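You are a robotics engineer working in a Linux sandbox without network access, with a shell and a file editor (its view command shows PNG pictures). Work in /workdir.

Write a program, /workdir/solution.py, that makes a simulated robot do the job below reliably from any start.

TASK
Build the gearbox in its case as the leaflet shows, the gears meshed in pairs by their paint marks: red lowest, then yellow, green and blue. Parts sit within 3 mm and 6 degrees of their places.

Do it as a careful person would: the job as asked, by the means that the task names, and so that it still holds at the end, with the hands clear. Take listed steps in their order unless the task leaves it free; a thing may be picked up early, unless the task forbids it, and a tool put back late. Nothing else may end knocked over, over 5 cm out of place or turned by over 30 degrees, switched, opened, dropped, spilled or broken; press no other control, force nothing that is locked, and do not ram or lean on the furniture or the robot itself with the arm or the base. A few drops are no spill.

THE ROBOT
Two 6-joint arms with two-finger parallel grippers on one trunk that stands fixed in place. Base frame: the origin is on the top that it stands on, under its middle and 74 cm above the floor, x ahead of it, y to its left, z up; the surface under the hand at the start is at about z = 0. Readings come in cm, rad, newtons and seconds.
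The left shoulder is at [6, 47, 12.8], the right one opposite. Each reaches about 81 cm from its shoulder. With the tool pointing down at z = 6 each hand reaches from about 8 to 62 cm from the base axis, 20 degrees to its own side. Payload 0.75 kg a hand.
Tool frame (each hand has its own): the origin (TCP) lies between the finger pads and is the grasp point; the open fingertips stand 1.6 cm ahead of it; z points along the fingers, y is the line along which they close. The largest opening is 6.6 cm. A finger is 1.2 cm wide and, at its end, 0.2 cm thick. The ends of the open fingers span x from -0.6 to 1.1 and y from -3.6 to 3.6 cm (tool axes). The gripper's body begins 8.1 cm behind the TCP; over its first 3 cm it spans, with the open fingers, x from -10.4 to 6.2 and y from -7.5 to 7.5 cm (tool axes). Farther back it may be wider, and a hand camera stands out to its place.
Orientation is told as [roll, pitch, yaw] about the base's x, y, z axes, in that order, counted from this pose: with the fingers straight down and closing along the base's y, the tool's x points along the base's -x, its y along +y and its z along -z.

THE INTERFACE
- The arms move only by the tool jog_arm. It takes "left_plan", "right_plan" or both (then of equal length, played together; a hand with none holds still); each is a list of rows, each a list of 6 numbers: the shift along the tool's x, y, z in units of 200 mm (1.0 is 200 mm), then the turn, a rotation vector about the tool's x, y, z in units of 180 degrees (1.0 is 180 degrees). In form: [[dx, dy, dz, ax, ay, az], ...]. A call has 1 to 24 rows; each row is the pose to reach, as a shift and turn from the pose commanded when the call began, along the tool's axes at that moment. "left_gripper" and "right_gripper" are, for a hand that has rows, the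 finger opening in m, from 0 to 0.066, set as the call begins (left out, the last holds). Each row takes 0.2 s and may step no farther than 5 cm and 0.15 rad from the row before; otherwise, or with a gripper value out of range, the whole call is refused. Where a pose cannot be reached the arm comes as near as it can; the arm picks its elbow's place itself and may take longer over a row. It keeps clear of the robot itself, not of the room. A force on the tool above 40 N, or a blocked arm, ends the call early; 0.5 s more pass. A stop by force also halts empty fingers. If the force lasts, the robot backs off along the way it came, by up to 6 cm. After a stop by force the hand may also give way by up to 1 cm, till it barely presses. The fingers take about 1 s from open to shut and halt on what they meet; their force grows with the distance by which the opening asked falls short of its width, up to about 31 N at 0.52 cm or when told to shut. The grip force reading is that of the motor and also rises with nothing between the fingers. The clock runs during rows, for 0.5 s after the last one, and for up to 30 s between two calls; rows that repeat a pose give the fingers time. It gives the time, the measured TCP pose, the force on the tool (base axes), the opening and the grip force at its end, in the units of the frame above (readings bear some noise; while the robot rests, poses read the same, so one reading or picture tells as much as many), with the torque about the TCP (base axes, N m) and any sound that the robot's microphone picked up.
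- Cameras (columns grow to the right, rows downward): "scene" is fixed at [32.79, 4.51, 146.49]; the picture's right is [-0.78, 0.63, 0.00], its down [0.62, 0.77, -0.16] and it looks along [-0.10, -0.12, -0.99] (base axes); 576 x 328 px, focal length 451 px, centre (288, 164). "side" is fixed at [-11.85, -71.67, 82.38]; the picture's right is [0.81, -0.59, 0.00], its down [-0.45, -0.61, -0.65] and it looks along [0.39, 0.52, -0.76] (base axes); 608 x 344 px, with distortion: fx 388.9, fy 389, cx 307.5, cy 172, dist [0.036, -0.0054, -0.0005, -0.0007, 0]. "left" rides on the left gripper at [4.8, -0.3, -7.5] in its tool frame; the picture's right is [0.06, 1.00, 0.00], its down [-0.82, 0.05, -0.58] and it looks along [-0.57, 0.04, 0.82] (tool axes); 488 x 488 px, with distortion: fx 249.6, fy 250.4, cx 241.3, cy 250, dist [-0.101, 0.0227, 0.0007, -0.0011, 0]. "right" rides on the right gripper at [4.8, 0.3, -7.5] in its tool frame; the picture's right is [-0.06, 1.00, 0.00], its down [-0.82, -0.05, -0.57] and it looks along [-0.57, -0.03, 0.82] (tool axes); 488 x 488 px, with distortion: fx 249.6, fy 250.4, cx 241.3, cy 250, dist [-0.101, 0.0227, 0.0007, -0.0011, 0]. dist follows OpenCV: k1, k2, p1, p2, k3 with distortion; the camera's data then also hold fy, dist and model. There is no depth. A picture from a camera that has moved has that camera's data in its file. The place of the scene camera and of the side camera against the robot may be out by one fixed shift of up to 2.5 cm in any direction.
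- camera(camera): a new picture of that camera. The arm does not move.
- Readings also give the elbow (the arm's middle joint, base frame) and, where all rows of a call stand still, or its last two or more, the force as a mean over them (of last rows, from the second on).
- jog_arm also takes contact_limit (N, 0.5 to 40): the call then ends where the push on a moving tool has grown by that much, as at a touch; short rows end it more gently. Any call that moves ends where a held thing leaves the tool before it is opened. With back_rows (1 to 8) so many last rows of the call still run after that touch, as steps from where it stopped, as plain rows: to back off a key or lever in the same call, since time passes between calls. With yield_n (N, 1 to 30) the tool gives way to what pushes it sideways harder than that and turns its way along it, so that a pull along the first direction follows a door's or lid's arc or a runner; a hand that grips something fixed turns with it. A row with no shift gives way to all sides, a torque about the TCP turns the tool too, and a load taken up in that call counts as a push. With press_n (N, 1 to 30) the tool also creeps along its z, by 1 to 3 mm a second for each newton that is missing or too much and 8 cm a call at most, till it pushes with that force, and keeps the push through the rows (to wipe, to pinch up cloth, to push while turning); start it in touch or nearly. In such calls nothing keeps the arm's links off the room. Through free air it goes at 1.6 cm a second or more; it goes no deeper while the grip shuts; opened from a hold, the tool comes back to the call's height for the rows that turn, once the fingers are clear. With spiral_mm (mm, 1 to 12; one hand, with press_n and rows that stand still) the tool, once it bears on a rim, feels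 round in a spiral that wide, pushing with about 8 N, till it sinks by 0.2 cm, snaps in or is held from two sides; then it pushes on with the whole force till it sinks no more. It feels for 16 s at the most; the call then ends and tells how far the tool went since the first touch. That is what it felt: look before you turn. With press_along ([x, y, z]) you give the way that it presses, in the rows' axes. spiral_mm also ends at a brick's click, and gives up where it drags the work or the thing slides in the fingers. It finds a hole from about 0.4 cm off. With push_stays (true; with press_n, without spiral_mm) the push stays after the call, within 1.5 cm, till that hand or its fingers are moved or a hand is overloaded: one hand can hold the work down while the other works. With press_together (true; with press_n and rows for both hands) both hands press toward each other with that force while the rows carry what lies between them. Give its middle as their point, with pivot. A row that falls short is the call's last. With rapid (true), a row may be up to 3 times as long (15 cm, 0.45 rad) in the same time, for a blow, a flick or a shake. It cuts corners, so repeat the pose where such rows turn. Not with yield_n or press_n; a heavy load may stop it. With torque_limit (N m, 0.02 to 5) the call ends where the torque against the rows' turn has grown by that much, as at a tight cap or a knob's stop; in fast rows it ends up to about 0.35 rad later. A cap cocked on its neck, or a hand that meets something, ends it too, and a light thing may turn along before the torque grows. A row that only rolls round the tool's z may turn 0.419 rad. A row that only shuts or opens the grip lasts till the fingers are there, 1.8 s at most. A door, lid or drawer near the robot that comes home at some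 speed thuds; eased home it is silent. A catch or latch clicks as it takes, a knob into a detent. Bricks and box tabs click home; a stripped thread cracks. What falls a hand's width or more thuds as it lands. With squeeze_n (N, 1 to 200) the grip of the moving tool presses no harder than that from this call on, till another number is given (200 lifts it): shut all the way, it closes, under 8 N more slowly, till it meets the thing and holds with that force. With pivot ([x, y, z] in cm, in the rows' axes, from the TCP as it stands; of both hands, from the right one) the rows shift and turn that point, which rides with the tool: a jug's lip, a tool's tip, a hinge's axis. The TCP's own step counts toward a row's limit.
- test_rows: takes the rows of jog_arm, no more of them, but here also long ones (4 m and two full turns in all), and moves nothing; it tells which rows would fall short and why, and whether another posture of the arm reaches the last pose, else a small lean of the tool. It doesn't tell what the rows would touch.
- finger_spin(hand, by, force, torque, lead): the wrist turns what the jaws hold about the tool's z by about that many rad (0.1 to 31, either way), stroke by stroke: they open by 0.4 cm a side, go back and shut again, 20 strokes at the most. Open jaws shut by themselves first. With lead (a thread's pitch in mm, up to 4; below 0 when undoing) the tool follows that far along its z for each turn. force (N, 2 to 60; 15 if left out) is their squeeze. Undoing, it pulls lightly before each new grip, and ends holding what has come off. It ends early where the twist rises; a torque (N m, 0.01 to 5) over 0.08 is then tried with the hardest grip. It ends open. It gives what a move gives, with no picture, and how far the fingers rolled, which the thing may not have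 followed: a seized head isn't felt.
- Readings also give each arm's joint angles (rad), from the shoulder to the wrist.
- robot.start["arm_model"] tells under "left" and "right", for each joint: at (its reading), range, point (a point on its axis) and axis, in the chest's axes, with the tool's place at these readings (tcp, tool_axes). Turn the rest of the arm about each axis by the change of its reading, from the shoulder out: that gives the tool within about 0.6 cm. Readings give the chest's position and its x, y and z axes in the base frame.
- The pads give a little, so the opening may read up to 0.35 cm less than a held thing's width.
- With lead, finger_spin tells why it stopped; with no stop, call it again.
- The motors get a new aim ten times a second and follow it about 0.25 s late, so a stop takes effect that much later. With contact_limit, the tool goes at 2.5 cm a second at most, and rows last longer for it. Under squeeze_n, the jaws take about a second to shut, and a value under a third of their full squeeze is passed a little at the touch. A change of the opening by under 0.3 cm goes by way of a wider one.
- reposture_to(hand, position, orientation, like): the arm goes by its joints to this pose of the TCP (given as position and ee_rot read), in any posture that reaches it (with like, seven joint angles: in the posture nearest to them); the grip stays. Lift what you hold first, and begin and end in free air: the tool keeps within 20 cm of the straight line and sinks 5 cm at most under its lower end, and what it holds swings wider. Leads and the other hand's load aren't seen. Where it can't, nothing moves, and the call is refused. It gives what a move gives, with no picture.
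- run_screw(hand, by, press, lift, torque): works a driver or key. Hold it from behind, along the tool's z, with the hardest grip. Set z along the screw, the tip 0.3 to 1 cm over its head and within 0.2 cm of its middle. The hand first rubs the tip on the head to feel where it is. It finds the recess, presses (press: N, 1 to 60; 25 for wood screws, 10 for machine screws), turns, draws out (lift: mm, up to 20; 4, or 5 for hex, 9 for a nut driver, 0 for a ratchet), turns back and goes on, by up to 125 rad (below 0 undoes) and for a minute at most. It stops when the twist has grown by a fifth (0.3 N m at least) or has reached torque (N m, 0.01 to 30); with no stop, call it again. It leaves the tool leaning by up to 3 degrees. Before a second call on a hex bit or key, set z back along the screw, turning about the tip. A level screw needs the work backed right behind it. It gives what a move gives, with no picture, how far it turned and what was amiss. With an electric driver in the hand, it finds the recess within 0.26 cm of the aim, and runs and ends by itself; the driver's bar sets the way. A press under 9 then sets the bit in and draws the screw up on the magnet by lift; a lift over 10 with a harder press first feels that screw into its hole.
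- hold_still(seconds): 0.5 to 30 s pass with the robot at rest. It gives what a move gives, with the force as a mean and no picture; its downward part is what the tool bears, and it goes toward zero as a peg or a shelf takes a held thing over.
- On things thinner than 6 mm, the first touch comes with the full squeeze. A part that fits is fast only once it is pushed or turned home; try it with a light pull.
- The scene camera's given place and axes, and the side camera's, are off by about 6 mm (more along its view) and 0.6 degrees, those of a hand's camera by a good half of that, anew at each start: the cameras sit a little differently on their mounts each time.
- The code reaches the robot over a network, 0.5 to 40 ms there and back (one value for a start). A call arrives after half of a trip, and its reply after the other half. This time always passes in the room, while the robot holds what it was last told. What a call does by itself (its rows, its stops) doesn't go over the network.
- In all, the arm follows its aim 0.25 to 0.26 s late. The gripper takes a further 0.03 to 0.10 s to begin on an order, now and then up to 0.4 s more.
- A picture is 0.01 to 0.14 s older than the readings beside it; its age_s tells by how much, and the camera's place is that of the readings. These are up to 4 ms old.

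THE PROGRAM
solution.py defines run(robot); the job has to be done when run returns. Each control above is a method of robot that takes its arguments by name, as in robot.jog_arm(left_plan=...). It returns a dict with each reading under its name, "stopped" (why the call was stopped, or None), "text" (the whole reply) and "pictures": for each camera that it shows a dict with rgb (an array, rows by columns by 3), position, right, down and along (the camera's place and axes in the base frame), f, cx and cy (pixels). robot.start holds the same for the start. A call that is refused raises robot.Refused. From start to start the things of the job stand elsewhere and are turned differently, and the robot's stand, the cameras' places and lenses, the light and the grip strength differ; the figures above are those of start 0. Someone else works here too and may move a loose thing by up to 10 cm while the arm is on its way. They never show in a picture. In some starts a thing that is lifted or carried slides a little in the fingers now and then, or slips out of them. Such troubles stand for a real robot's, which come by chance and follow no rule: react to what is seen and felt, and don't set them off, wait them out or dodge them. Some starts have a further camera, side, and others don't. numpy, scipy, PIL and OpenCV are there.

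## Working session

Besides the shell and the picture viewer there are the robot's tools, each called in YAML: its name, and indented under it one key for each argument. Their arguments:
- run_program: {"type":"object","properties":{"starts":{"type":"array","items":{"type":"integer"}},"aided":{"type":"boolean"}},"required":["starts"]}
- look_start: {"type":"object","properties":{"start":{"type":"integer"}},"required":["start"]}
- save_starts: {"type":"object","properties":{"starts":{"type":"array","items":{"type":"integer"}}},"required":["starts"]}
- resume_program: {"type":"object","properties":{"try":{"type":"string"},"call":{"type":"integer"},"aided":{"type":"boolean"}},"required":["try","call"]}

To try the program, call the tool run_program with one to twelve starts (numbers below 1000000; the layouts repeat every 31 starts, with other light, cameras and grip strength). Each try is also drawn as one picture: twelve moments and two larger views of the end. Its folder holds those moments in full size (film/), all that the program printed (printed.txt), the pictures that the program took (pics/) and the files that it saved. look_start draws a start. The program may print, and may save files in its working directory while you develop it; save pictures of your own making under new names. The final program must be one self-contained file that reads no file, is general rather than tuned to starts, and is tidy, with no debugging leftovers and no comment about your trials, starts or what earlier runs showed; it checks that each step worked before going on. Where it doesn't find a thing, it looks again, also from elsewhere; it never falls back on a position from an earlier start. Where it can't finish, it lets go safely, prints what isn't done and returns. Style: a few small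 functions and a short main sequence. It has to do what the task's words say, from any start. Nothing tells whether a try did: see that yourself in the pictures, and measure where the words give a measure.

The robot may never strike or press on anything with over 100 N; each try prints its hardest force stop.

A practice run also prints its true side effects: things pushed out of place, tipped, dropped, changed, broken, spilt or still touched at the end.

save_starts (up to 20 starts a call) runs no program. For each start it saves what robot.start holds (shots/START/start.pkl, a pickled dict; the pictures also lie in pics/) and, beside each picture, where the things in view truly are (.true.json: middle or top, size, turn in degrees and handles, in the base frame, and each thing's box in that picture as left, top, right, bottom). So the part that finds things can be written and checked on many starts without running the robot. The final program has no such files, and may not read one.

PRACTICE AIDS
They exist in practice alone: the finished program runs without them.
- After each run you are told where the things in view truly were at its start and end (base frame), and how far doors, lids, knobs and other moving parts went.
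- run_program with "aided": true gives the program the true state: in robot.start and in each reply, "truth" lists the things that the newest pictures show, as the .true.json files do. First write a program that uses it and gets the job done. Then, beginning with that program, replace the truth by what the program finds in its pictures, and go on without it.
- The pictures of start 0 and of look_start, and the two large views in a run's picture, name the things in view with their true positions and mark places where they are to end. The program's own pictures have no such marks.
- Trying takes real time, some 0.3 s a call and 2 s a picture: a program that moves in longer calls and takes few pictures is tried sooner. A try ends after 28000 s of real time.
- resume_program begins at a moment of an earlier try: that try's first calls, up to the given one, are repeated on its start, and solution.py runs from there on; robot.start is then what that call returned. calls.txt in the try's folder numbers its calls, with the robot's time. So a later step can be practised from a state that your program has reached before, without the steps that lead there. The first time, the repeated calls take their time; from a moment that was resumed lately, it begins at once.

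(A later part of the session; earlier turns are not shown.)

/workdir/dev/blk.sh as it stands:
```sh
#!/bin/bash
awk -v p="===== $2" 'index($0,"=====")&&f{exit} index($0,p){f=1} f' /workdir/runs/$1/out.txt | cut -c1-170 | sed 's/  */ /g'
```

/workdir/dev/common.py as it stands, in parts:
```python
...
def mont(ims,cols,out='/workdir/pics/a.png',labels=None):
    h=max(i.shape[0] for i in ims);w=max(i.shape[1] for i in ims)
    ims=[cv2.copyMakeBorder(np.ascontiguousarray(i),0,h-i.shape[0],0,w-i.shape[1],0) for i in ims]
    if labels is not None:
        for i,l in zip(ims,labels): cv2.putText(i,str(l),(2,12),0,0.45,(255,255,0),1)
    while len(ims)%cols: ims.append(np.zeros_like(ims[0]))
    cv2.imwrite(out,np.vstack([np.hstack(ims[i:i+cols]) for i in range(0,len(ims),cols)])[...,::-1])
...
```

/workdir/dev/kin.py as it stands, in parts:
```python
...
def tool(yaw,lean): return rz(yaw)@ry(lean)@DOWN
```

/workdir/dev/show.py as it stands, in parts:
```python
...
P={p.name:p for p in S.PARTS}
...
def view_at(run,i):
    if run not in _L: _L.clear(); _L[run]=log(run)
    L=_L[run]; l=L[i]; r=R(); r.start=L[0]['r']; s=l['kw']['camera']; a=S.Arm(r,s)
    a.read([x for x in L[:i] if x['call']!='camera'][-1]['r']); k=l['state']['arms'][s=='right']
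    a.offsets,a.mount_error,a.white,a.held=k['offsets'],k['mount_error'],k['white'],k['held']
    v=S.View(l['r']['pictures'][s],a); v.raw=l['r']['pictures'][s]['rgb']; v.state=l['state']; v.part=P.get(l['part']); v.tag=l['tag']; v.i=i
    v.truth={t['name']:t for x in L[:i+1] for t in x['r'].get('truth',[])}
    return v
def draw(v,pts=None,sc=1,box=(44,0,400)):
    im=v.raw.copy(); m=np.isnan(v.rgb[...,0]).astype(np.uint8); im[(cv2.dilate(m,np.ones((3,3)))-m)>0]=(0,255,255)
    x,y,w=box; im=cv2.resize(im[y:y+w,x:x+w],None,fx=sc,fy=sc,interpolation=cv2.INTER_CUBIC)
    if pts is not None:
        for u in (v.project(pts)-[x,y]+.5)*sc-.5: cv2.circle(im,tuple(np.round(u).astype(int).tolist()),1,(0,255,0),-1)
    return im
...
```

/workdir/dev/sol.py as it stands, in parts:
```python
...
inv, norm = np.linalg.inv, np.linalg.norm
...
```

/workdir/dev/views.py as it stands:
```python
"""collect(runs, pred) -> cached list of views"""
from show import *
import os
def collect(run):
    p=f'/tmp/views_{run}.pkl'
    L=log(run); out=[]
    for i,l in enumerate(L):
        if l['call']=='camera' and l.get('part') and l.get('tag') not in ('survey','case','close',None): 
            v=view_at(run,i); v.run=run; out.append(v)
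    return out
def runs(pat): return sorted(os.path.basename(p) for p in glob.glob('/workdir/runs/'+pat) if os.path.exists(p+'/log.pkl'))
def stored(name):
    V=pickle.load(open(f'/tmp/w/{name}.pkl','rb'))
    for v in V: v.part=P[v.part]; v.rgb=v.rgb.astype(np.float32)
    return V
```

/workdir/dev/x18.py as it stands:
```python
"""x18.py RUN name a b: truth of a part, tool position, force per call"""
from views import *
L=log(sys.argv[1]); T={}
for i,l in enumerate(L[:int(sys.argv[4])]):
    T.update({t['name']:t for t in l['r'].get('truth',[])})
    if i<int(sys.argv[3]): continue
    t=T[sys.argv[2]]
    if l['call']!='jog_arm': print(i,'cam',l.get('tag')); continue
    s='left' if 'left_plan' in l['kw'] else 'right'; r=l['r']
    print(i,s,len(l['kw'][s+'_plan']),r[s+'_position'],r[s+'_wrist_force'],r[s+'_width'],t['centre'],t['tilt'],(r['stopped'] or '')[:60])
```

```bash
cd /workdir/dev; python3 - <<'E'
from views import *
ims=[];lab=[]
for run,part,n in [('033_start62','large shaft washer',1),('033_start66','large shaft washer',1),('033_start51','bearing plate',2),('033_start70','bearing plate',0),('033_start51','small ball bearing',3)]:
    L=log(run); ii=[i for i,l in enumerate(L) if l.get('part')==part and l.get('tag')=='fit'][:n]
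    if not n: ii=[i for i,l in enumerate(L) if l.get('part')==part and l.get('tag')=='hover'][3:4]
    for i in ii: ims.append(draw(view_at(run,i))); lab.append(f'{run} {i}')
mont(ims,4,labels=lab)
E
./blk.sh 033_start51 "bearing plate" | head -24 | cut -c1-130;  ./blk.sh 033_start70 "bearing plate" | head -20 | cut -c1-130; ./blk.sh 033_start51 "small ball" | head -34 | cut -c1-130
```

```text
[923 1533s] ===== bearing plate T[57.1, -40.7, 0.5] tilt 0 z[0.0, 0.9]
[923 1533s] plan right lean -0.4 roll -0.4 cost 2.5 home
 see hover 0.92 [-0.09 0.06 0.13] [ 0. 0. -0.]
[929 1545s] settle 1 [ 0.06 -0.14 0.17] T[57.1, -40.7, 0.5] tilt 0 z[0.0, 0.9]
 see hover 0.9 [-0.05 -0.02 0.06] [0. 0. 0.]
[932 1548s] settle 1 [-0.02 -0.05 -0.05] T[57.1, -40.7, 0.5] tilt 0 z[0.0, 0.9]
 see hover 0.88 [ 0.01 -0. -0.04] [ 0. 0. -0.]
[934 1549s] closed 3.27 T[57.0, -40.7, 0.5] tilt 0 z[0.0, 0.9]
The bearing plate: it is not in the fingers as it should be.
[959 1584s] find bp at [ 53.38 -43.15 0. ] 7 0.75 [ 59.09 -40.05 0.01] [0. 0. 1.] T[56.4, -40.6, 0.5] tilt 0 z[0.0, 0.9]
[959 1584s] plan right lean -0.4 roll -0.4 cost 2.6 home
 see hover 0.92 [-0.06 -0.01 0.16] [0. 0. 0.]
[965 1625s] settle 2 [-0.01 -0.12 0.24] T[56.4, -40.6, 0.5] tilt 0 z[0.0, 0.9]
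 see hover 0.9 [-0.02 0. -0.02] [ 0. 0. -0.01]
[969 1631s] settle 2 [0.05 0.11 0.05] T[56.4, -40.6, 0.5] tilt 0 z[0.0, 0.9]
 see hover 0.88 [ 0.03 -0. 0.02] [0. 0. 0.]
[971 1632s] closed 3.27 T[56.6, -40.7, 0.5] tilt 0 z[0.0, 1.0]
 see hover 0.85 [-0.08 -0.17 0.05] [ 0. -0. 0.]
 see hover 0.86 [ 0.12 -0.16 -0.06] [-0. -0.02 0. ]
 see hover 0.86 [ 0.09 -0.14 -0.04] [ 0. -0.02 0.01]
 see fit 0.84 [ 0.01 0. -0.02] [0. 0. 0.]
 see fit 0.84 [ 0.13 0.01 -0.06] [-0.02 -0.02 0.01]
 see fit 0.84 [ 0.02 0.01 -0.02] [-0. -0.01 0. ]
[980 1651s] settle 3 [-0.02 -0.02 -0.02] T[44.7, 0.1, 16.6] tilt 3 z[15.9, 17.3]
[618 1012s] ===== bearing plate T[58.7, -26.3, 0.5] tilt 0 z[0.0, 0.9]
[618 1012s] plan right lean -0.6 roll 1.0 cost 7.5 home
 see hover 0.7 [-0.04 -0.09 -0.12] [ 0. 0. -0.]
[624 1025s] settle 1 [ 0.04 -0.13 -0.08] T[58.7, -26.3, 0.5] tilt 0 z[0.0, 0.9]
 see hover 0.57 [-0.09 0.06 0.08] [0. 0. 0.02]
[630 1034s] settle 4 [ 0.03 0.09 -0.06] T[58.7, -26.3, 0.5] tilt 0 z[0.0, 0.9]
 see hover 0.69 [-0.04 -0.06 0.01] [ 0. 0. -0.02]
[632 1036s] closed 2.79 T[58.7, -26.3, 0.5] tilt 0 z[0.0, 0.9]
 see hover 0.59 [ 0.12 -0. 0.02] [-0. -0. 0.01]
 see hover 0.62 [ 0.06 -0.03 0.24] [-0.01 -0.09 -0. ]
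 see hover 0.63 [ 0.08 -0.01 0.04] [0.01 0.03 0.02]
The bearing plate: it cannot be put there as it is held.
[635 1039s] closed 2.79 T[58.2, -26.6, 2.8] tilt 2 z[2.2, 3.4]
[640 1053s] settle 2 [-0.03 -0.11 -0.04] T[24.3, -7.7, 1.5] tilt 11 z[0.1, 2.8]
[644 1060s] sink [1.79 1.59 1.57] T[24.4, -7.5, 0.5] tilt 0 z[0.0, 0.9]
[646 1063s] plan right lean -0.2 roll -0.1 cost 3.3 home
 see hover 0.91 [0.01 0.1 0.06] [ 0. 0. -0.02]
[652 1072s] settle 2 [-0.08 -0.04 -0.1 ] T[24.4, -7.6, 0.5] tilt 0 z[0.0, 0.9]
 see hover 0.88 [-0.06 0. 0.04] [ 0. 0. -0.]
[655 1075s] settle 1 [0.01 0.05 0.13] T[24.4, -7.6, 0.5] tilt 0 z[0.0, 0.9]
[99 132s] ===== small ball bearing T[69.9, 27.9, 0.6] tilt 0 z[0.0, 1.1]
[99 132s] plan left lean -0.5 roll 1.0 cost 2.5 home
 see hover 0.96 [ 0.15 0.08 -0.04] 
[106 176s] settle 2 [-0.06 -0. -0.38] T[69.9, 27.9, 0.6] tilt 0 z[0.0, 1.1]
 see hover 0.92 [0.01 0.01 0.03] 
[111 184s] settle 3 [ 0.07 0.07 -0.03] T[69.9, 27.9, 0.6] tilt 0 z[0.0, 1.1]
 see hover 0.91 [-0. -0.01 -0.03] 
[113 185s] closed 3.4 T[70.0, 28.0, 0.6] tilt 0 z[0.0, 1.1]
 see hover 0.88 [-0.01 -0.05 0.02] 
 see hover 0.88 [-0.04 -0.05 0.05] [ 0.01 0. -0. ]
 see hover 0.88 [ 0. -0.05 0.01] [ 0. -0. 0.]
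 see fit 0.95 [ 0.01 0. -0.02] 
 see fit 0.95 [ 0.01 -0. -0.02] [ 0.01 -0. -0. ]
 see fit 0.95 [-0.03 -0. 0.01] [0.01 0. 0. ]
[122 201s] settle 3 [0.02 0.07 0.02] T[42.1, 2.3, 6.4] tilt 0 z[5.8, 6.9]
[135 228s] sink [1.5 1.31 1.04 0.89 0.58 0.42 0.36 0.35 0.35 0.35 0.37 0.36] T[42.0, 2.1, 5.1] tilt 11 z[4.2, 5.9]
 see fit 0.43 [ 0.5 0.02 -0.24] 
 see fit 0.88 [-0.06 -0.01 -0.01] [0.01 0.21 0. ]
 see fit 0.88 [-0.08 -0.01 -0. ] [0.01 0.21 0. ]
 see fit 0.83 [ 0.12 0. -0.09] 
 see fit 0.86 [-0.09 0. 0.04] [-0.01 0.02 0. ]
 see fit 0.86 [-0.07 0. 0.03] [-0.01 0.02 0. ]
 see fit 0.85 [-0.01 -0.01 0.01] 
 see fit 0.85 [-0.04 -0.01 0.03] [-0. 0. -0.]
 see fit 0.84 [ 0.17 -0.01 -0.11] [-0. -0.01 0. ]
 see fit 0.88 [-0.02 0.01 0.01] 
 see fit 0.88 [-0.06 0.01 0.03] [-0.01 0.01 0. ]
 see fit 0.88 [-0.04 0.01 0.01] [-0.01 0.01 0. ]
[148 244s] settle 2 [-0.02 -0.03 -0.12] T[42.0, 2.0, 6.2] tilt 1 z[5.6, 6.8]
[160 269s] sink [1.43 1.26 1.09 0.84 0.58 0.47 0.47 0.48 0.42 0.48 0.5 ] T[42.0, 1.5, 5.2] tilt 7 z[4.4, 6.0]
 see fit 0.71 [-1.17 -0.07 0.43] 
 see fit 0.94 [-0.14 0.01 0.08] [ 0. -0.1 0. ]
 see fit 0.92 [ 0.12 0.01 -0.01] [ 0.01 -0.12 0. ]
 see fit 0.94 [ 0.05 0.01 -0.02] 
```

View /workdir/pics/a.png

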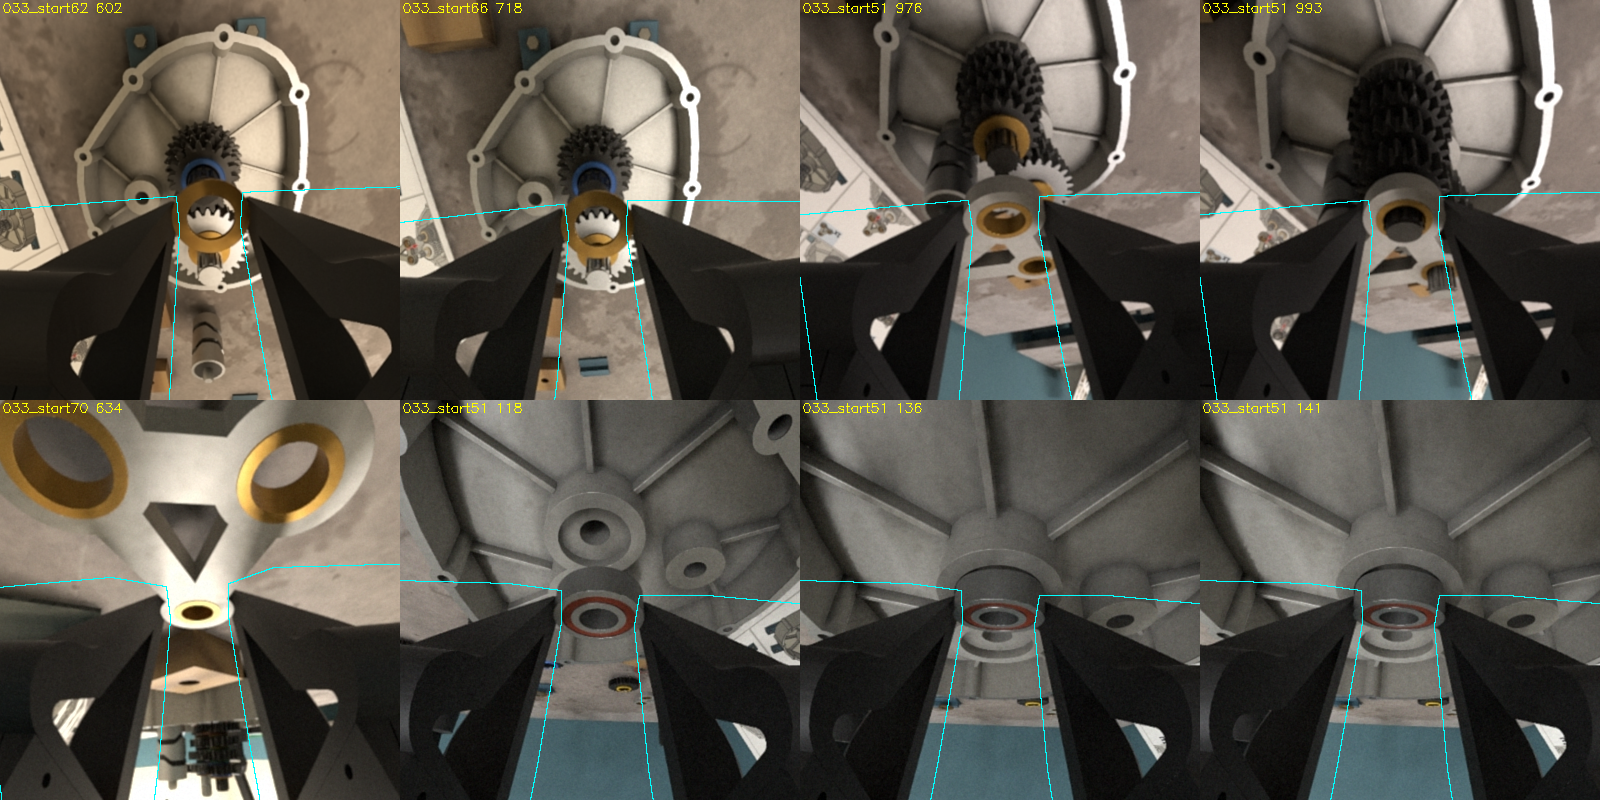

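```bash
cd /workdir/dev; ./blk.sh 033_start51 "small ball" | grep -v see | sed -n '5,40p' | cut -c1-140; python3 x18.py 033_start51 'small ball bearing' 133 146 | cut -c1-120;  python3 x18.py 033_start51 'bearing plate' 933 939 | cut -c1-150;  ./blk.sh 033_start60 "large ball" | grep -v see | sed -n '2,40p' | cut -c1-140
```

```text
[113 185s] closed 3.4 T[70.0, 28.0, 0.6] tilt 0 z[0.0, 1.1]
[122 201s] settle 3 [0.02 0.07 0.02] T[42.1, 2.3, 6.4] tilt 0 z[5.8, 6.9]
[135 228s] sink [1.5 1.31 1.04 0.89 0.58 0.42 0.36 0.35 0.35 0.35 0.37 0.36] T[42.0, 2.1, 5.1] tilt 11 z[4.2, 5.9]
[148 244s] settle 2 [-0.02 -0.03 -0.12] T[42.0, 2.0, 6.2] tilt 1 z[5.6, 6.8]
[160 269s] sink [1.43 1.26 1.09 0.84 0.58 0.47 0.47 0.48 0.42 0.48 0.5 ] T[42.0, 1.5, 5.2] tilt 7 z[4.4, 6.0]
[172 282s] settle 1 [-0.03 0.01 0.08] T[42.0, 2.2, 6.4] tilt 1 z[5.8, 7.0]
[184 307s] sink [1.53 1.31 1.1 0.83 0.61 0.47 0.51 0.51 0.54 0.52 0.52] T[42.1, 1.6, 5.2] tilt 5 z[4.5, 6.0]
[196 320s] settle 1 [ 0.02 0.01 -0.05] T[42.2, 2.1, 6.3] tilt 0 z[5.7, 6.8]
[207 343s] sink [1.42 1.24 1.02 0.79 0.65 0.63 0.62 0.61 0.57 0.56] T[42.0, 1.8, 5.2] tilt 3 z[4.6, 5.9]
[214 349s] settle 1 [-0.05 0.04 -0.14] T[42.0, 2.4, 6.2] tilt 0 z[5.6, 6.8]
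[225 371s] sink [1.45 1.27 1.05 0.88 0.59 0.56 0.54 0.55 0.52 0.51] T[42.0, 2.1, 5.2] tilt 0 z[4.6, 5.8]
[232 377s] settle 1 [ 0.02 -0.07 0.14] T[41.9, 1.9, 6.5] tilt 0 z[5.9, 7.0]
[245 404s] sink [1.63 1.35 1.12 0.86 0.59 0.54 0.57 0.55 0.55 0.54 0.56 0.56] T[41.9, 1.5, 5.2] tilt 5 z[4.5, 5.9]
[258 419s] settle 2 [ 0.11 0.03 -0.07] T[42.5, 2.3, 6.3] tilt 0 z[5.7, 6.8]
[269 442s] sink [1.41 1.24 0.88 0.82 0.61 0.61 0.59 0.57 0.55 0.56] T[42.2, 1.8, 5.2] tilt 2 z[4.6, 5.9]
[276 447s] settle 1 [ 0.01 0.01 -0.12] T[41.8, 2.4, 6.2] tilt 0 z[5.6, 6.7]
[287 470s] sink [1.37 1.25 1.13 0.83 0.68 0.61 0.61 0.6 0.55 0.6 ] T[41.8, 2.3, 5.2] tilt 1 z[4.7, 5.8]
[294 476s] settle 1 [-0.04 0.01 0.1 ] T[42.1, 1.9, 6.4] tilt 0 z[5.9, 7.0]
[306 500s] sink [1.52 1.35 1.07 0.84 0.66 0.55 0.54 0.54 0.53 0.53 0.51] T[42.4, 1.5, 5.2] tilt 2 z[4.6, 5.9]
[313 506s] settle 1 [ 0.02 0.04 -0.12] T[42.3, 2.6, 6.2] tilt 0 z[5.7, 6.8]
[324 529s] sink [1.36 1.26 0.97 0.85 0.65 0.57 0.55 0.54 0.52 0.54] T[42.3, 2.3, 5.2] tilt 0 z[4.7, 5.8]
The small ball bearing: it does not go home.
[328 531s] closed 3.38 T[42.0, 2.5, 5.5] tilt 1 z[4.9, 6.1]
[332 540s] settle 1 [ 0.05 -0.04 0.17] T[21.4, -3.4, 1.8] tilt 9 z[1.0, 2.7]
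[342 560s] sink [1.9 1.87 1.6 1.35 1.24 1.24 1.06 1. 1.01] T[21.4, -3.4, 0.6] tilt 1 z[0.0, 1.2]
[344 563s] plan left lean -0.2 roll 0.8 cost 1.3 home
[349 570s] settle 1 [-0.11 0.04 0.01] T[21.5, -3.4, 0.6] tilt 0 z[0.0, 1.1]
[352 573s] settle 1 [ 0.02 -0.03 -0.01] T[21.5, -3.4, 0.6] tilt 0 z[0.0, 1.1]
[354 574s] closed 3.38 T[21.5, -3.4, 0.6] tilt 0 z[0.0, 1.1]
[360 583s] settle 1 [-0. -0.07 -0.22] T[42.1, 2.1, 6.1] tilt 0 z[5.5, 6.7]
[370 603s] sink [1.27 0.93 0.86 0.49 0.44 0.2 0.1 0.09 0.09] T[42.0, 2.2, 4.8] tilt 1 z[4.2, 5.3]
[374 606s] DONE sbb T[42.0, 2.2, 4.7] tilt 0 z[4.1, 5.2]
133 left 8 [41.74, 2.07, 6.35] [-0.4, 1.8, 10.7] 3.4 [42.0, 2.2, 5.0] 5 
134 left 8 [41.74, 1.99, 6.34] [0.9, 0.3, 11.3] 3.38 [42.0, 2.1, 5.1] 11 
135 left 1 [41.73, 2.0, 6.36] [0.3, 0.2, 1.6] 3.38 [42.0, 2.1, 5.1] 11 
136 cam fit
137 left 8 [41.75, 1.99, 6.36] [0.3, 1.7, 2.0] 3.38 [42.0, 2.1, 5.1] 11 
138 left 8 [41.75, 1.99, 6.34] [-3.7, 8.1, 10.0] 3.4 [42.0, 2.1, 5.1] 11 
139 left 8 [41.76, 1.91, 6.3] [-9.6, 13.6, 14.4] 3.4 [42.0, 2.1, 5.1] 12 
140 left 1 [41.75, 1.92, 6.3] [1.6, 0.1, 5.4] 3.38 [42.0, 2.1, 5.1] 12 
141 cam fit
142 left 2 [41.58, 2.19, 6.56] [0.4, -0.7, -4.9] 3.38 [41.8, 2.4, 5.3] 13 
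143 cam fit
144 left 7 [41.94, 2.21, 10.09] [0.1, -0.7, 2.4] 3.38 [42.4, 2.2, 8.9] 0 
145 cam fit
933 cam hover
934 right 1 [54.07, -43.06, 1.88] [-2.2, 0.7, 0.8] 3.27 [57.0, -40.7, 0.5] 0 
935 right 5 [53.64, -43.0, 4.8] [0.0, 0.9, -4.7] 0.0 [56.4, -40.6, 0.5] 0 
936 right 1 [53.67, -43.0, 4.83] [3.7, 0.4, 0.2] 0.0 [56.4, -40.6, 0.5] 0 stopped in row 1 (right hand): the held thing left the tool;
937 right 15 [53.67, -43.0, 18.69] [-0.3, -0.4, -4.2] 0.0 [56.4, -40.6, 0.5] 0 
938 right 24 [56.85, -41.72, 18.59] [-12.2, -1.4, -4.0] 0.0 [56.4, -40.6, 0.5] 0 
[133 212s] plan right lean -0.1 roll -0.8 cost 1.2 home
[139 224s] settle 1 [-0.03 -0.23 -0.1 ] T[49.1, -38.3, 0.6] tilt 0 z[0.0, 1.1]
[142 227s] settle 1 [ 0.09 -0.08 -0.07] T[49.1, -38.3, 0.6] tilt 0 z[0.0, 1.1]
[144 228s] closed 3.88 T[49.1, -38.3, 0.6] tilt 0 z[0.0, 1.1]
[150 239s] settle 1 [-0.09 -0.01 -0.06] T[37.0, -12.0, 6.1] tilt 1 z[5.5, 6.7]
[163 265s] sink [ 1.25 1.06 0.83 0.69 0.55 0.52 0.47 0.46 0.41 0.27 -0.15 -0.15] T[37.0, -12.2, 4.9] tilt 7 z[4.1, 5.7]
[177 283s] settle 3 [0.04 0.01 0.08] T[37.1, -12.2, 6.3] tilt 0 z[5.7, 6.9]
[191 311s] sink [1.53 1.44 1.21 1.01 0.94 0.55 0.61 0.48 0.33 0.33 0.31 0.31 0.32] T[37.0, -12.2, 4.9] tilt 6 z[4.1, 5.8]
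The large ball bearing: it cannot be put there as it is held.
[195 313s] closed 3.88 T[36.8, -12.4, 5.8] tilt 6 z[4.9, 6.6]
[199 323s] settle 1 [-0.02 0.17 0.25] T[19.8, -14.1, 1.6] tilt 6 z[0.8, 2.4]
[208 340s] sink [2.23 1.94 1.72 1.64 1.52 1.35 1.31 1.3 ] T[19.8, -14.0, 0.6] tilt 0 z[0.0, 1.1]
[210 343s] plan right lean -0.1 roll -0.8 cost 1.2 home
[215 349s] settle 1 [ 0.04 -0.01 0.16] T[19.8, -13.9, 0.6] tilt 0 z[0.0, 1.1]
[219 354s] settle 2 [-0.05 -0.07 -0.02] T[19.8, -13.9, 0.6] tilt 0 z[0.0, 1.1]
[221 355s] closed 3.88 T[19.8, -13.9, 0.6] tilt 0 z[0.0, 1.1]
[228 366s] settle 2 [-0.03 -0.07 -0.33] T[37.1, -12.1, 5.9] tilt 0 z[5.4, 6.5]
The large ball bearing: the right arm was stopped (stopped in row 1 (right hand): the held thing left the tool; the commanded pose is now th
[258 410s] find lbb at [ 37.39 -11.21 0. ] 7 0.92 [ 37.37 -11.34 4.64] [ 0.01 -0.22 0.98] T[37.0, -12.0, 5.0] tilt 12 z[4.0, 6.1]
[258 410s] plan right lean -0.1 roll -0.8 cost 1.8 home
[265 437s] settle 3 [ 0.08 -0.08 0.08] T[37.0, -12.0, 5.0] tilt 12 z[4.0, 6.1]
[268 440s] settle 1 [0.05 0.02 0.12] T[37.0, -12.0, 5.0] tilt 12 z[4.0, 6.1]
[270 441s] closed 1.29 T[36.9, -12.3, 5.3] tilt 21 z[3.8, 6.8]
The large ball bearing: it is not in the fingers as it should be.
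[272 444s] closed 1.26 T[36.6, -12.5, 8.1] tilt 19 z[6.8, 9.5]
[276 452s] settle 1 [ 0.12 -0.07 -0.14] T[15.2, -15.5, 1.8] tilt 12 z[0.7, 2.9]
[286 472s] sink [1.86 1.57 1.42 1.27 1. 0.88 0.73 0.6 0.55] T[15.0, -15.3, 0.6] tilt 0 z[0.0, 1.1]
[288 475s] plan right lean -0.1 roll -0.8 cost 1.2 home
[293 481s] settle 1 [ 0.11 -0.03 0.09] T[15.1, -15.3, 0.6] tilt 0 z[0.0, 1.1]
[296 484s] settle 1 [ 0.02 -0.04 -0.11] T[15.1, -15.3, 0.6] tilt 0 z[0.0, 1.1]
[298 485s] closed 3.88 T[15.0, -15.2, 0.6] tilt 0 z[0.0, 1.1]
[305 497s] settle 2 [-0.04 0.05 -0.13] T[37.1, -12.0, 6.1] tilt 0 z[5.6, 6.7]
[318 523s] sink [ 1.48 1.24 1.06 0.7 0.63 0.46 0.41 0.4 0.38 0.27 -0.02 -0.03] T[37.0, -12.2, 4.9] tilt 7 z[4.1, 5.7]
[327 534s] settle 3 [ 0.07 -0.03 -0.08] T[37.1, -12.2, 6.1] tilt 1 z[5.5, 6.7]
[337 553s] sink [1.47 1.31 1.24 0.72 0.83 0.69 0.66 0.3 0.17] T[37.0, -12.2, 4.7] tilt 2 z[4.1, 5.4]
[341 556s] DONE lbb T[37.0, -12.2, 4.7] tilt 0 z[4.1, 5.2]
```

```bash
cd /workdir/dev; cat > x34.py <<'E'
"""bearings: state at last gauge of each attempt"""
from views import *
np.set_printoptions(precision=2,suppress=True,linewidth=200)
for run in sum((runs(p+'*') for p in sys.argv[1:]),[]):
    L=log(run); T={}
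    end={t['name']:t for l in L for t in l['r'].get('truth',[])}
    bb=np.array(end['large ball bearing']['centre']); c=np.round([bb[0],bb[1]+2.2,0])
    for i,l in enumerate(L[:500]):
        T.update({t['name']:t for t in l['r'].get('truth',[])})
        if l.get('tag')!='fit' or 'ball' not in l['part'] or i+3>=len(L): continue
        p=P[l['part']]; t=T[p.name]; nx=L[i+1]['kw']; s=l['kw']['camera']
        if len(L[i-1]['kw'].get(s+'_plan',[]))!=1 or len(nx.get(s+'_plan',[]))==8: continue
        v=view_at(run,i); st=next((x['state'] for x in L[i+1:] if 'state' in x),None)
        if st is None: continue
        load=S.inv(st['case'])@v.tool@st['arms'][s=='right']['held']
        go=s+'_gripper' in nx; T2=dict(T); T2.update({t['name']:t for x in L[i:i+4] for t in x['r'].get('truth',[])})
        if go and t['tilt']<3 and T2[p.name]['tilt']<2: continue
        print(run[1:3],run[-2:],i,p.name[0],'lean %.1f'%np.arcsin(v.tool[2,0]),'bel',load[:3,3]-[*p.axis,p.seat],load[:2,2],'true',np.array(t['centre'])-c-[*p.axis,4.7],t['tilt'],('GO -> %d'%T2[p.name]['tilt']) if go else '')
E
python3 x34.py 030 033
```

```text
30 47 167 l lean -0.2 bel [0.01 0.04 0.2 ] [-0.01 -0.14] true [0.  0.  0.2] 7 GO -> 0
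30 51 118 s lean -0.5 bel [0.13 0.07 2.84] [ 0.01 -0.01] true [0.2 0.  2.8] 0 
30 51 137 s lean -0.5 bel [-0.03 -0.02  0.13] [-0.03  0.09] true [0.  0.  0.1] 5 GO -> 0
30 51 177 l lean -0.3 bel [0.01 0.   0.3 ] [-0.02 -0.07] true [0.  0.  0.3] 4 GO -> 0
30 53 171 l lean -0.2 bel [ 0.01 -0.04  0.16] [-0.02 -0.09] true [0.  0.  0.1] 5 GO -> 0
30 54 166 l lean -0.2 bel [-0.    0.02  0.09] [-0.02 -0.07] true [0.  0.  0.1] 4 GO -> 0
30 56 196 l lean -0.2 bel [-0.01  0.05  0.16] [-0.02 -0.09] true [0.  0.  0.1] 5 GO -> 0
30 59 137 s lean -0.5 bel [0.01 0.07 0.38] [-0.06 -0.24] true [-12.   40.2   0.3] 14 
30 60 216 l lean -0.1 bel [0.05 0.16 0.45] [-0.07 -0.2 ] true [0.1 0.1 0.3] 12 
33 51 141 s lean -0.5 bel [ 0.02 -0.03  0.41] [-0.01 -0.2 ] true [ 0.  -0.1  0.4] 12 
33 51 166 s lean -0.8 bel [ 0.06 -0.56  0.52] [-0.02  0.14] true [ 0.1 -0.4  0.5] 8 
33 51 190 s lean -0.7 bel [ 0.02 -0.45  0.55] [-0.02  0.12] true [ 0.  -0.4  0.5] 7 
33 51 208 s lean -0.6 bel [-0.09 -0.5   0.5 ] [0.01 0.06] true [ 0.  -0.4  0.5] 3 
33 51 226 s lean -0.6 bel [-0.01 -0.11  0.53] [-0.01 -0.  ] true [ 0.  -0.1  0.5] 0 
33 51 251 s lean -0.6 bel [-0.1  -0.61  0.58] [-0.   0.1] true [-0.1 -0.5  0.5] 6 
33 51 270 s lean -0.6 bel [ 0.15 -0.39  0.6 ] [-0.01  0.03] true [ 0.2 -0.4  0.5] 2 
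33 51 288 s lean -0.6 bel [-0.2  -0.02  0.55] [-0.01  0.02] true [-0.2  0.1  0.5] 1 
33 51 307 s lean -0.6 bel [ 0.4  -0.81  0.56] [-0.01  0.03] true [ 0.4 -0.7  0.5] 2 
33 51 325 s lean -0.6 bel [0.23 0.1  0.59] [-0.01 -0.01] true [0.3 0.1 0.5] 0 
33 51 408 l lean -0.3 bel [ 0.03 -0.04  0.31] [-0.04 -0.14] true [0.  0.  0.2] 9 GO -> 0
33 59 136 s lean -0.4 bel [-0.05  0.19  0.15] [-0.04 -0.18] true [ 0.  -0.   0.2] 9 
33 60 169 l lean -0.1 bel [-0.06 -0.11  0.39] [-0.06 -0.14] true [0.  0.  0.3] 9 
33 60 192 l lean 0.0 bel [-0.02 -0.26  0.49] [-0.   -0.01] true [0.  0.  0.2] 6 
33 60 319 l lean -0.1 bel [-0.1  -0.43  0.62] [ 0. -0.] true [0.  0.  0.2] 7 
33 62 132 s lean -0.1 bel [0.05 0.09 0.26] [-0.03  0.06] true [0.  0.  0.3] 4 GO -> 0
33 66 149 l lean -0.2 bel [-0.48 -0.01  3.42] [ 0.01 -0.  ] true [-0.5  0.1  3.4] 0 
33 66 165 l lean -0.2 bel [ 0.03 -0.2   0.28] [-0.01 -0.01] true [0.  0.  0.1] 3 GO -> 0
33 70 166 l lean -0.2 bel [ 0.08 -0.22  0.31] [-0.01 -0.01] true [0.  0.  0.1] 3 GO -> 0
33 76 167 l lean -0.1 bel [-0.08 -0.05  0.16] [-0.04 -0.03] true [0. 0. 0.] 3 GO -> 0
33 88 131 s lean -0.2 bel [-0.04 -0.03  0.04] [-0.   -0.05] true [0. 0. 0.] 3 GO -> 0
33 90 136 s lean -0.4 bel [-0.    0.06  0.4 ] [-0.07 -0.22] true [0.1 0.1 0.3] 14 
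33 90 198 l lean -0.1 bel [-0.03  0.07  0.3 ] [-0.06 -0.17] true [0.  0.  0.3] 9 
```

```bash
cd /workdir/dev; wc -l src/*.py; cat src/80_work.py
```

```text
  108 src/10_geometry.py
  142 src/20_arm.py
  132 src/30_view.py
   83 src/40_case.py
  146 src/45_faces.py
  196 src/50_parts.py
  140 src/60_plan.py
  211 src/70_bench.py
  256 src/80_work.py
 1414 total

# ---------------------------------------------------------------- handling

ROUGHLY, CLOSELY, PLUMB = np.array([[0.25, 0.25, 0.4], [0.13, 0.13, 0.17], [0.12, 0.12, 0.45]])
DRUM_SAG = np.array([0, -0.016, -0.007, 0, 0, 0])
BACKDROPS = {SHAFTS[0]: (*INPUT_AXIS, 5.2), SHAFTS[1]: (-5.0, -2.4, 2.5)}


def locate(view, part, pose, reach, tilt=0.0):
    """Corrects a part's pose across the line of sight and, from its apparent size, along it; also gives its likeness."""
    if part in SHAFTS:
        return best_pose([view], part.faces, pose, [reach * X, reach * Y])
    mark, side = apply(pose, part.faces[0].points.mean(0)), view.tool[:3, 1]
    sight = unit(mark - view.pose[:3, 3])
    shifts = [0.8 * sight, min(reach, 0.8) * side, reach * np.cross(side, sight)]
    turns = [{DRUM: 1.6, PLATE: 0.2}.get(part, 0) * pose[:3, 2], tilt * side]
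    turns += [0.1 * np.cross(side, Z)] if tilt and part is not DRUM else []
    likeness, found = best_pose([view], part.faces, pose, shifts, turns, mark, tries=500 if tilt or part is DRUM else 300)
    return likeness, found @ turn(2, -between(pose, found)[5] * (part is DRUM))


def measure(view, part, pose):
    """Locates a part that may have slid or pivoted between the fingers."""
    if part in SHAFTS:
        return best_pose([view], part.faces, pose, [2 * pose[:3, 2], 0.15 * view.tool[:3, 1]])
    fits = [locate(view, part, pose, 1.5 if part is DRUM else 0.5, tilt) for tilt in (0, 0.3, 0.9)]
    if part in WASHERS:
        fits[0] = best_pose([view], part.faces, pose, 0.5 * pose[:3, :2].T)
    return fits[np.argmax([likeness - doubt for (likeness, _), doubt in zip(fits, (0, 0.015, 0.06))])]


def gauge(arm):
    """Measures how the part lies in the fingers now; tells whether it showed there."""
    view = arm.look()
    likeness, pose = measure(view, arm.part, view.tool @ arm.held)
    if likeness > arm.part.sure:
        arm.held = inv(view.tool) @ pose
    return likeness > arm.part.sure


def check_hold(arm):
    if abs(arm.width + 0.08 - 2 * arm.part.radius) > 0.4 or not gauge(arm):
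        raise Trouble("it is not in the fingers as it should be")


def check_plumb(bench, arm, hover):
    """Holds a shaft's foot before a backdrop that sets it off, and sees where it hangs."""
    backdrop = apply(bench.case, BACKDROPS[arm.part])
    sight = hover[:3, 3] - apply(hover @ inv(arm.held), arm.mount[:3, 3])
    foot = backdrop + sight * (hover[2, 3] + 1.5 - backdrop[2]) / sight[2] + 0.7 * unit(sight * [1, 1, 0])
    bench.go(arm, shift(foot - hover[:3, 3]) @ hover @ inv(arm.held))
    view = arm.look()
    pose, side = view.tool @ arm.held, view.tool[:3, 1]
    _, pose = best_pose([view], [*arm.part.faces, foot_edge(arm.part.radius)], pose, [0.5 * Z, 0.1 * side],
                        [0.12 * side, 0.015 * np.cross(side, Z)], apply(view.tool, PINCH), tries=200)
    arm.held = inv(view.tool) @ pose


def case_drift(bench, view):
    """How far off the case appears from where the hand is now."""
    likeness, case = best_pose([view], [BOLT_RIMS], bench.case, [0.6 * X, 0.6 * Y])
    return (case - bench.case)[:3, 3] * (likeness > 0.6)


def is_home(bench, part, pose):
    """Whether the part, at this pose, is on its axis, all the way down and level."""
    marks = part.solids[:, :3] * [1, 1, 0]
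    errors = (apply(pose, marks) - apply(bench.home(part), marks)) * [0.5, 0.5, 1]
    return norm(errors, axis=1).max() + part.radius * norm(pose[:2, 2]) * (part in BEARINGS) < 0.5 and norm(pose[:2, 2]) < 0.1


def check_place(bench, view, part, goal):
    """Sees that the part stayed in its place once it was let go, and how a bearing came to rest."""
    found = measure(view, part, goal) if part in BEARINGS else best_pose([view], part.faces[:1], goal, [0.2 * X, 0.2 * Y])
    likeness, bench.places[part] = found
    if likeness < 0.35:
        raise Trouble("it is not to be seen in its place")


def close_on(bench, arm, part):
    """Shuts the fingers, which square the part and centre it between them."""
    arm.grip(0)
    if arm.width < 0.5:
        part.pinch -= 0.12
        raise Trouble("the fingers shut on nothing")
    held = inv(arm.pose) @ bench.places.pop(part)
    arm.part, arm.held = part, shift(PINCH) @ twist(np.r_[0, 0, 0, held[1, 2] * np.cross(Y, held[:3, 2])]) @ shift(-PINCH) @ held
    if part is not PLATE:
        arm.held[1, 3] = 0
    if part is DRUM:
        arm.sag = arm.sag + DRUM_SAG


def let_go(bench, arm, place):
    bench.places[arm.part], arm.part = place, None
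    arm.grip(arm.width + 0.8)


def pick(bench, part, move):
    """Comes down on the part in steps, seeing after each that it is still there, and lifts it."""
    arm, bench.places[part] = move.arm, move.start
    bench.go(arm, raised(arm, move.start @ move.grasp, 5))
    arm.grip(opening(part))
    for above in (part.height - part.pinch + 1.0, 0, 0, 0):
        likeness, bench.places[part] = locate(arm.look(), part, bench.places[part], 0.8)
        if likeness < part.sure:
            raise Trouble("it is no longer where it was")
        goal = bench.places[part] @ move.grasp
        if norm((goal - arm.pose)[:3, 3]) < 0.3:
            break
        arm.settle(shift(above * Z) @ goal, ROUGHLY if above else CLOSELY)
    for _ in range(3 * (part in WASHERS)):
        if (goal - arm.pose)[2, 3] < PRESS - 0.15:
            arm.nudge(-0.6 * PRESS * Z, 0.4)
    close_on(bench, arm, part)
    rise(arm, 5 if part in SHAFTS else 4)
    check_hold(arm)


def sink(arm, goal, patience):
    """Lowers the held part till it is borne, stirring and twisting it where it catches."""
    aimed = lowest = height = arm.load[2, 3]
    entry, stuck = aimed - HOVER, 0
    tippy, pace = arm.part in (*SHAFTS, *WASHERS, DRUM), 0.22 if arm.part in (*BEARINGS, *WASHERS) else 0.4
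    while lowest > goal[2] - 0.3 and stuck < (1 if height < goal[2] + 0.25 else patience):
        entering = lowest > entry - 0.5
        drop = min(pace if entering else 1.0, aimed - max(lowest - (0.7 if entering and tippy else 1.3), goal[2] - 0.9))
        step = np.r_[np.clip(goal - arm.load[:3, 3], -0.3, 0.3)[:2] * 0.4 * entering, -drop]
        swing = (0.015 if arm.part is PLATE else 0.06) * min(stuck, 3)
        arm.nudge(step, 0.33 + 0.1 * stuck, swing)
        height, aimed = arm.load[2, 3], aimed - drop
        stuck = stuck + 1 if height > max(lowest - 0.15, aimed + 0.5) else 0
        lowest = min(lowest, height)
    arm.relax()


def ease_in(arm, goal):
    """Slides a bearing that has tipped into its pocket toward its low side; tells whether it is in far enough to be let go."""
    low_side = arm.load[:3, 2] * [1, 1, 0]
    if norm(low_side) > 0.06:
        for drop in (0, 0.7, 0.5):
            arm.nudge(0.25 * unit(low_side) - drop * Z, 0.33)
        arm.relax()
        gauge(arm)
    return arm.load[2, 3] < goal[2, 3] + 0.35 and norm(arm.load[:2, 2]) < 0.18


def set_down(bench, arm, goal):
    bench.go(arm, raised(arm, goal @ inv(arm.held), 4))
    arm.settle(shift(HOVER * Z) @ goal @ inv(arm.held), ROUGHLY)
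    sink(arm, goal[:3, 3] - Z, 1)
    let_go(bench, arm, goal)
    rise(arm, 4)
    if lies(goal):
        del bench.places[DRUM]  # it may roll, so it is looked for anew


def next_offset(part, offset, tipped):
    """Where to try next: a flat part that caught has tipped away from the edge that it met."""
    if part.height < 5 and part is not PLATE and norm(tipped[:2]) > 0.06:
        return offset + (0.13 if part in BEARINGS else -0.13) * unit(tipped * [1, 1, 0])
    return apply(turn(2, 2.4), np.hypot(norm(offset), 0.15) * unit(offset) if offset.any() else 0.03 * X)


def fit(bench, arm, part):
    """Feels the held part onto its shaft or into its pocket, and lets go once it is all the way down."""
    lift, in_pocket = part.entry - part.seat + HOVER, part in (*BEARINGS, DRUM, PLATE)
    offset = np.zeros(3)
    for _ in range(10):
        goal = handiest(bench, arm, bench.home(part) @ turn(2, YAWS * (part is not PLATE)), lift)
        hover = shift(lift * Z) @ goal
        bench.go(arm, raised(arm, hover @ inv(arm.held), 2))
        check_hold(arm)
        if part in SHAFTS:
            check_plumb(bench, arm, hover)
        if part is DRUM:
            goal, hover = shift(case_drift(bench, arm.look())) @ [goal, hover]
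        arm.settle(shift(offset) @ hover @ inv(arm.held), PLUMB, arm.held[:3, 3])
        sink(arm, goal[:3, 3] + offset, 4)
        upright = arm.held[:3, 2]
        if in_pocket:
            gauge(arm)
        if is_home(bench, part, arm.load) or part in BEARINGS and ease_in(arm, goal):
            let_go(bench, arm, goal)
            rise(arm, lift + 0.5)
            return check_place(bench, arm.look(), part, goal)
        rise(arm, max(hover[2, 3] + 0.5 - arm.load[2, 3], 1))
        check_hold(arm)
        offset = next_offset(part, offset, arm.pose[:3, :3] @ (arm.held[:3, 2] - upright))
    raise Trouble("it does not go home")


def back_off(bench, part):
    """After a mishap, takes the hand up from the work and feels whether it still holds the part."""
    arm = bench.busy
    bench.places.pop(part, None)
    with suppress(Trouble):
        arm.grip(0 if arm.part else max(arm.width, 2 * part.radius))
    if arm.width < 0.5:
        arm.part = None
    with suppress(Trouble):
        rise(arm, max(19 - arm.pose[2, 3], 0))


def empty_hand(bench):
    """Puts what the hand still holds on the table; a flat part that sits askew in the fingers rights itself there."""
    arm = bench.busy
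    if arm.part:
        lean = np.arctan2(arm.held[0, 2], -arm.held[2, 2]) * (arm.part.height < 5)
        arm.held = shift(PINCH) @ turn(1, lean - np.clip(lean, -0.4, 0.4)) @ shift(-PINCH) @ arm.held
        hover = handiest(bench, arm, shift(HOVER * Z) @ free_spots(bench, arm.part, arm.load, 100), 2.5)
        set_down(bench, arm, shift(-HOVER * Z) @ hover)


def search(bench, part):
    """Looks for a lost part under the hand, then in the case, then all over the table; tells whether it showed."""
    if not seek(bench, part, [bench.busy.pose[:3, 3] * [1, 1, 0], apply(bench.case, [1, 0, 4])]):
        survey(bench, part)
    return part in bench.places


def install(bench, part):
    """Takes one step after another, from wherever the part is, till it is home."""
    for _ in range(12):
        try:
            empty_hand(bench)
            if part not in bench.places and not any(search(bench, part) for _ in range(2)):
                break
            if is_home(bench, part, bench.places[part]):
                return bench.built.append(part)
            move, goes_home = plan(bench, part)
            pick(bench, part, move)
            if goes_home:
                fit(bench, move.arm, part)
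            else:
                set_down(bench, move.arm, move.goal)
        except Trouble as trouble:
            print(f"The {part.name}: {trouble}.")
            back_off(bench, part)
    raise Trouble(f"the {part.name} could not be fitted")


def run(robot):
    bench = Bench(robot)
    try:
        calibrate(bench)
        survey(bench)
        for part in PARTS:
            install(bench, part)
        print("The gearbox is built.")
    except Trouble as trouble:
        print(f"Stopped, as {trouble}. Not built in:", ", ".join(part.name for part in PARTS if part not in bench.built))
    with suppress(Trouble):
        empty_hand(bench)
        for arm in bench.arms:
            bench.park(arm)
```

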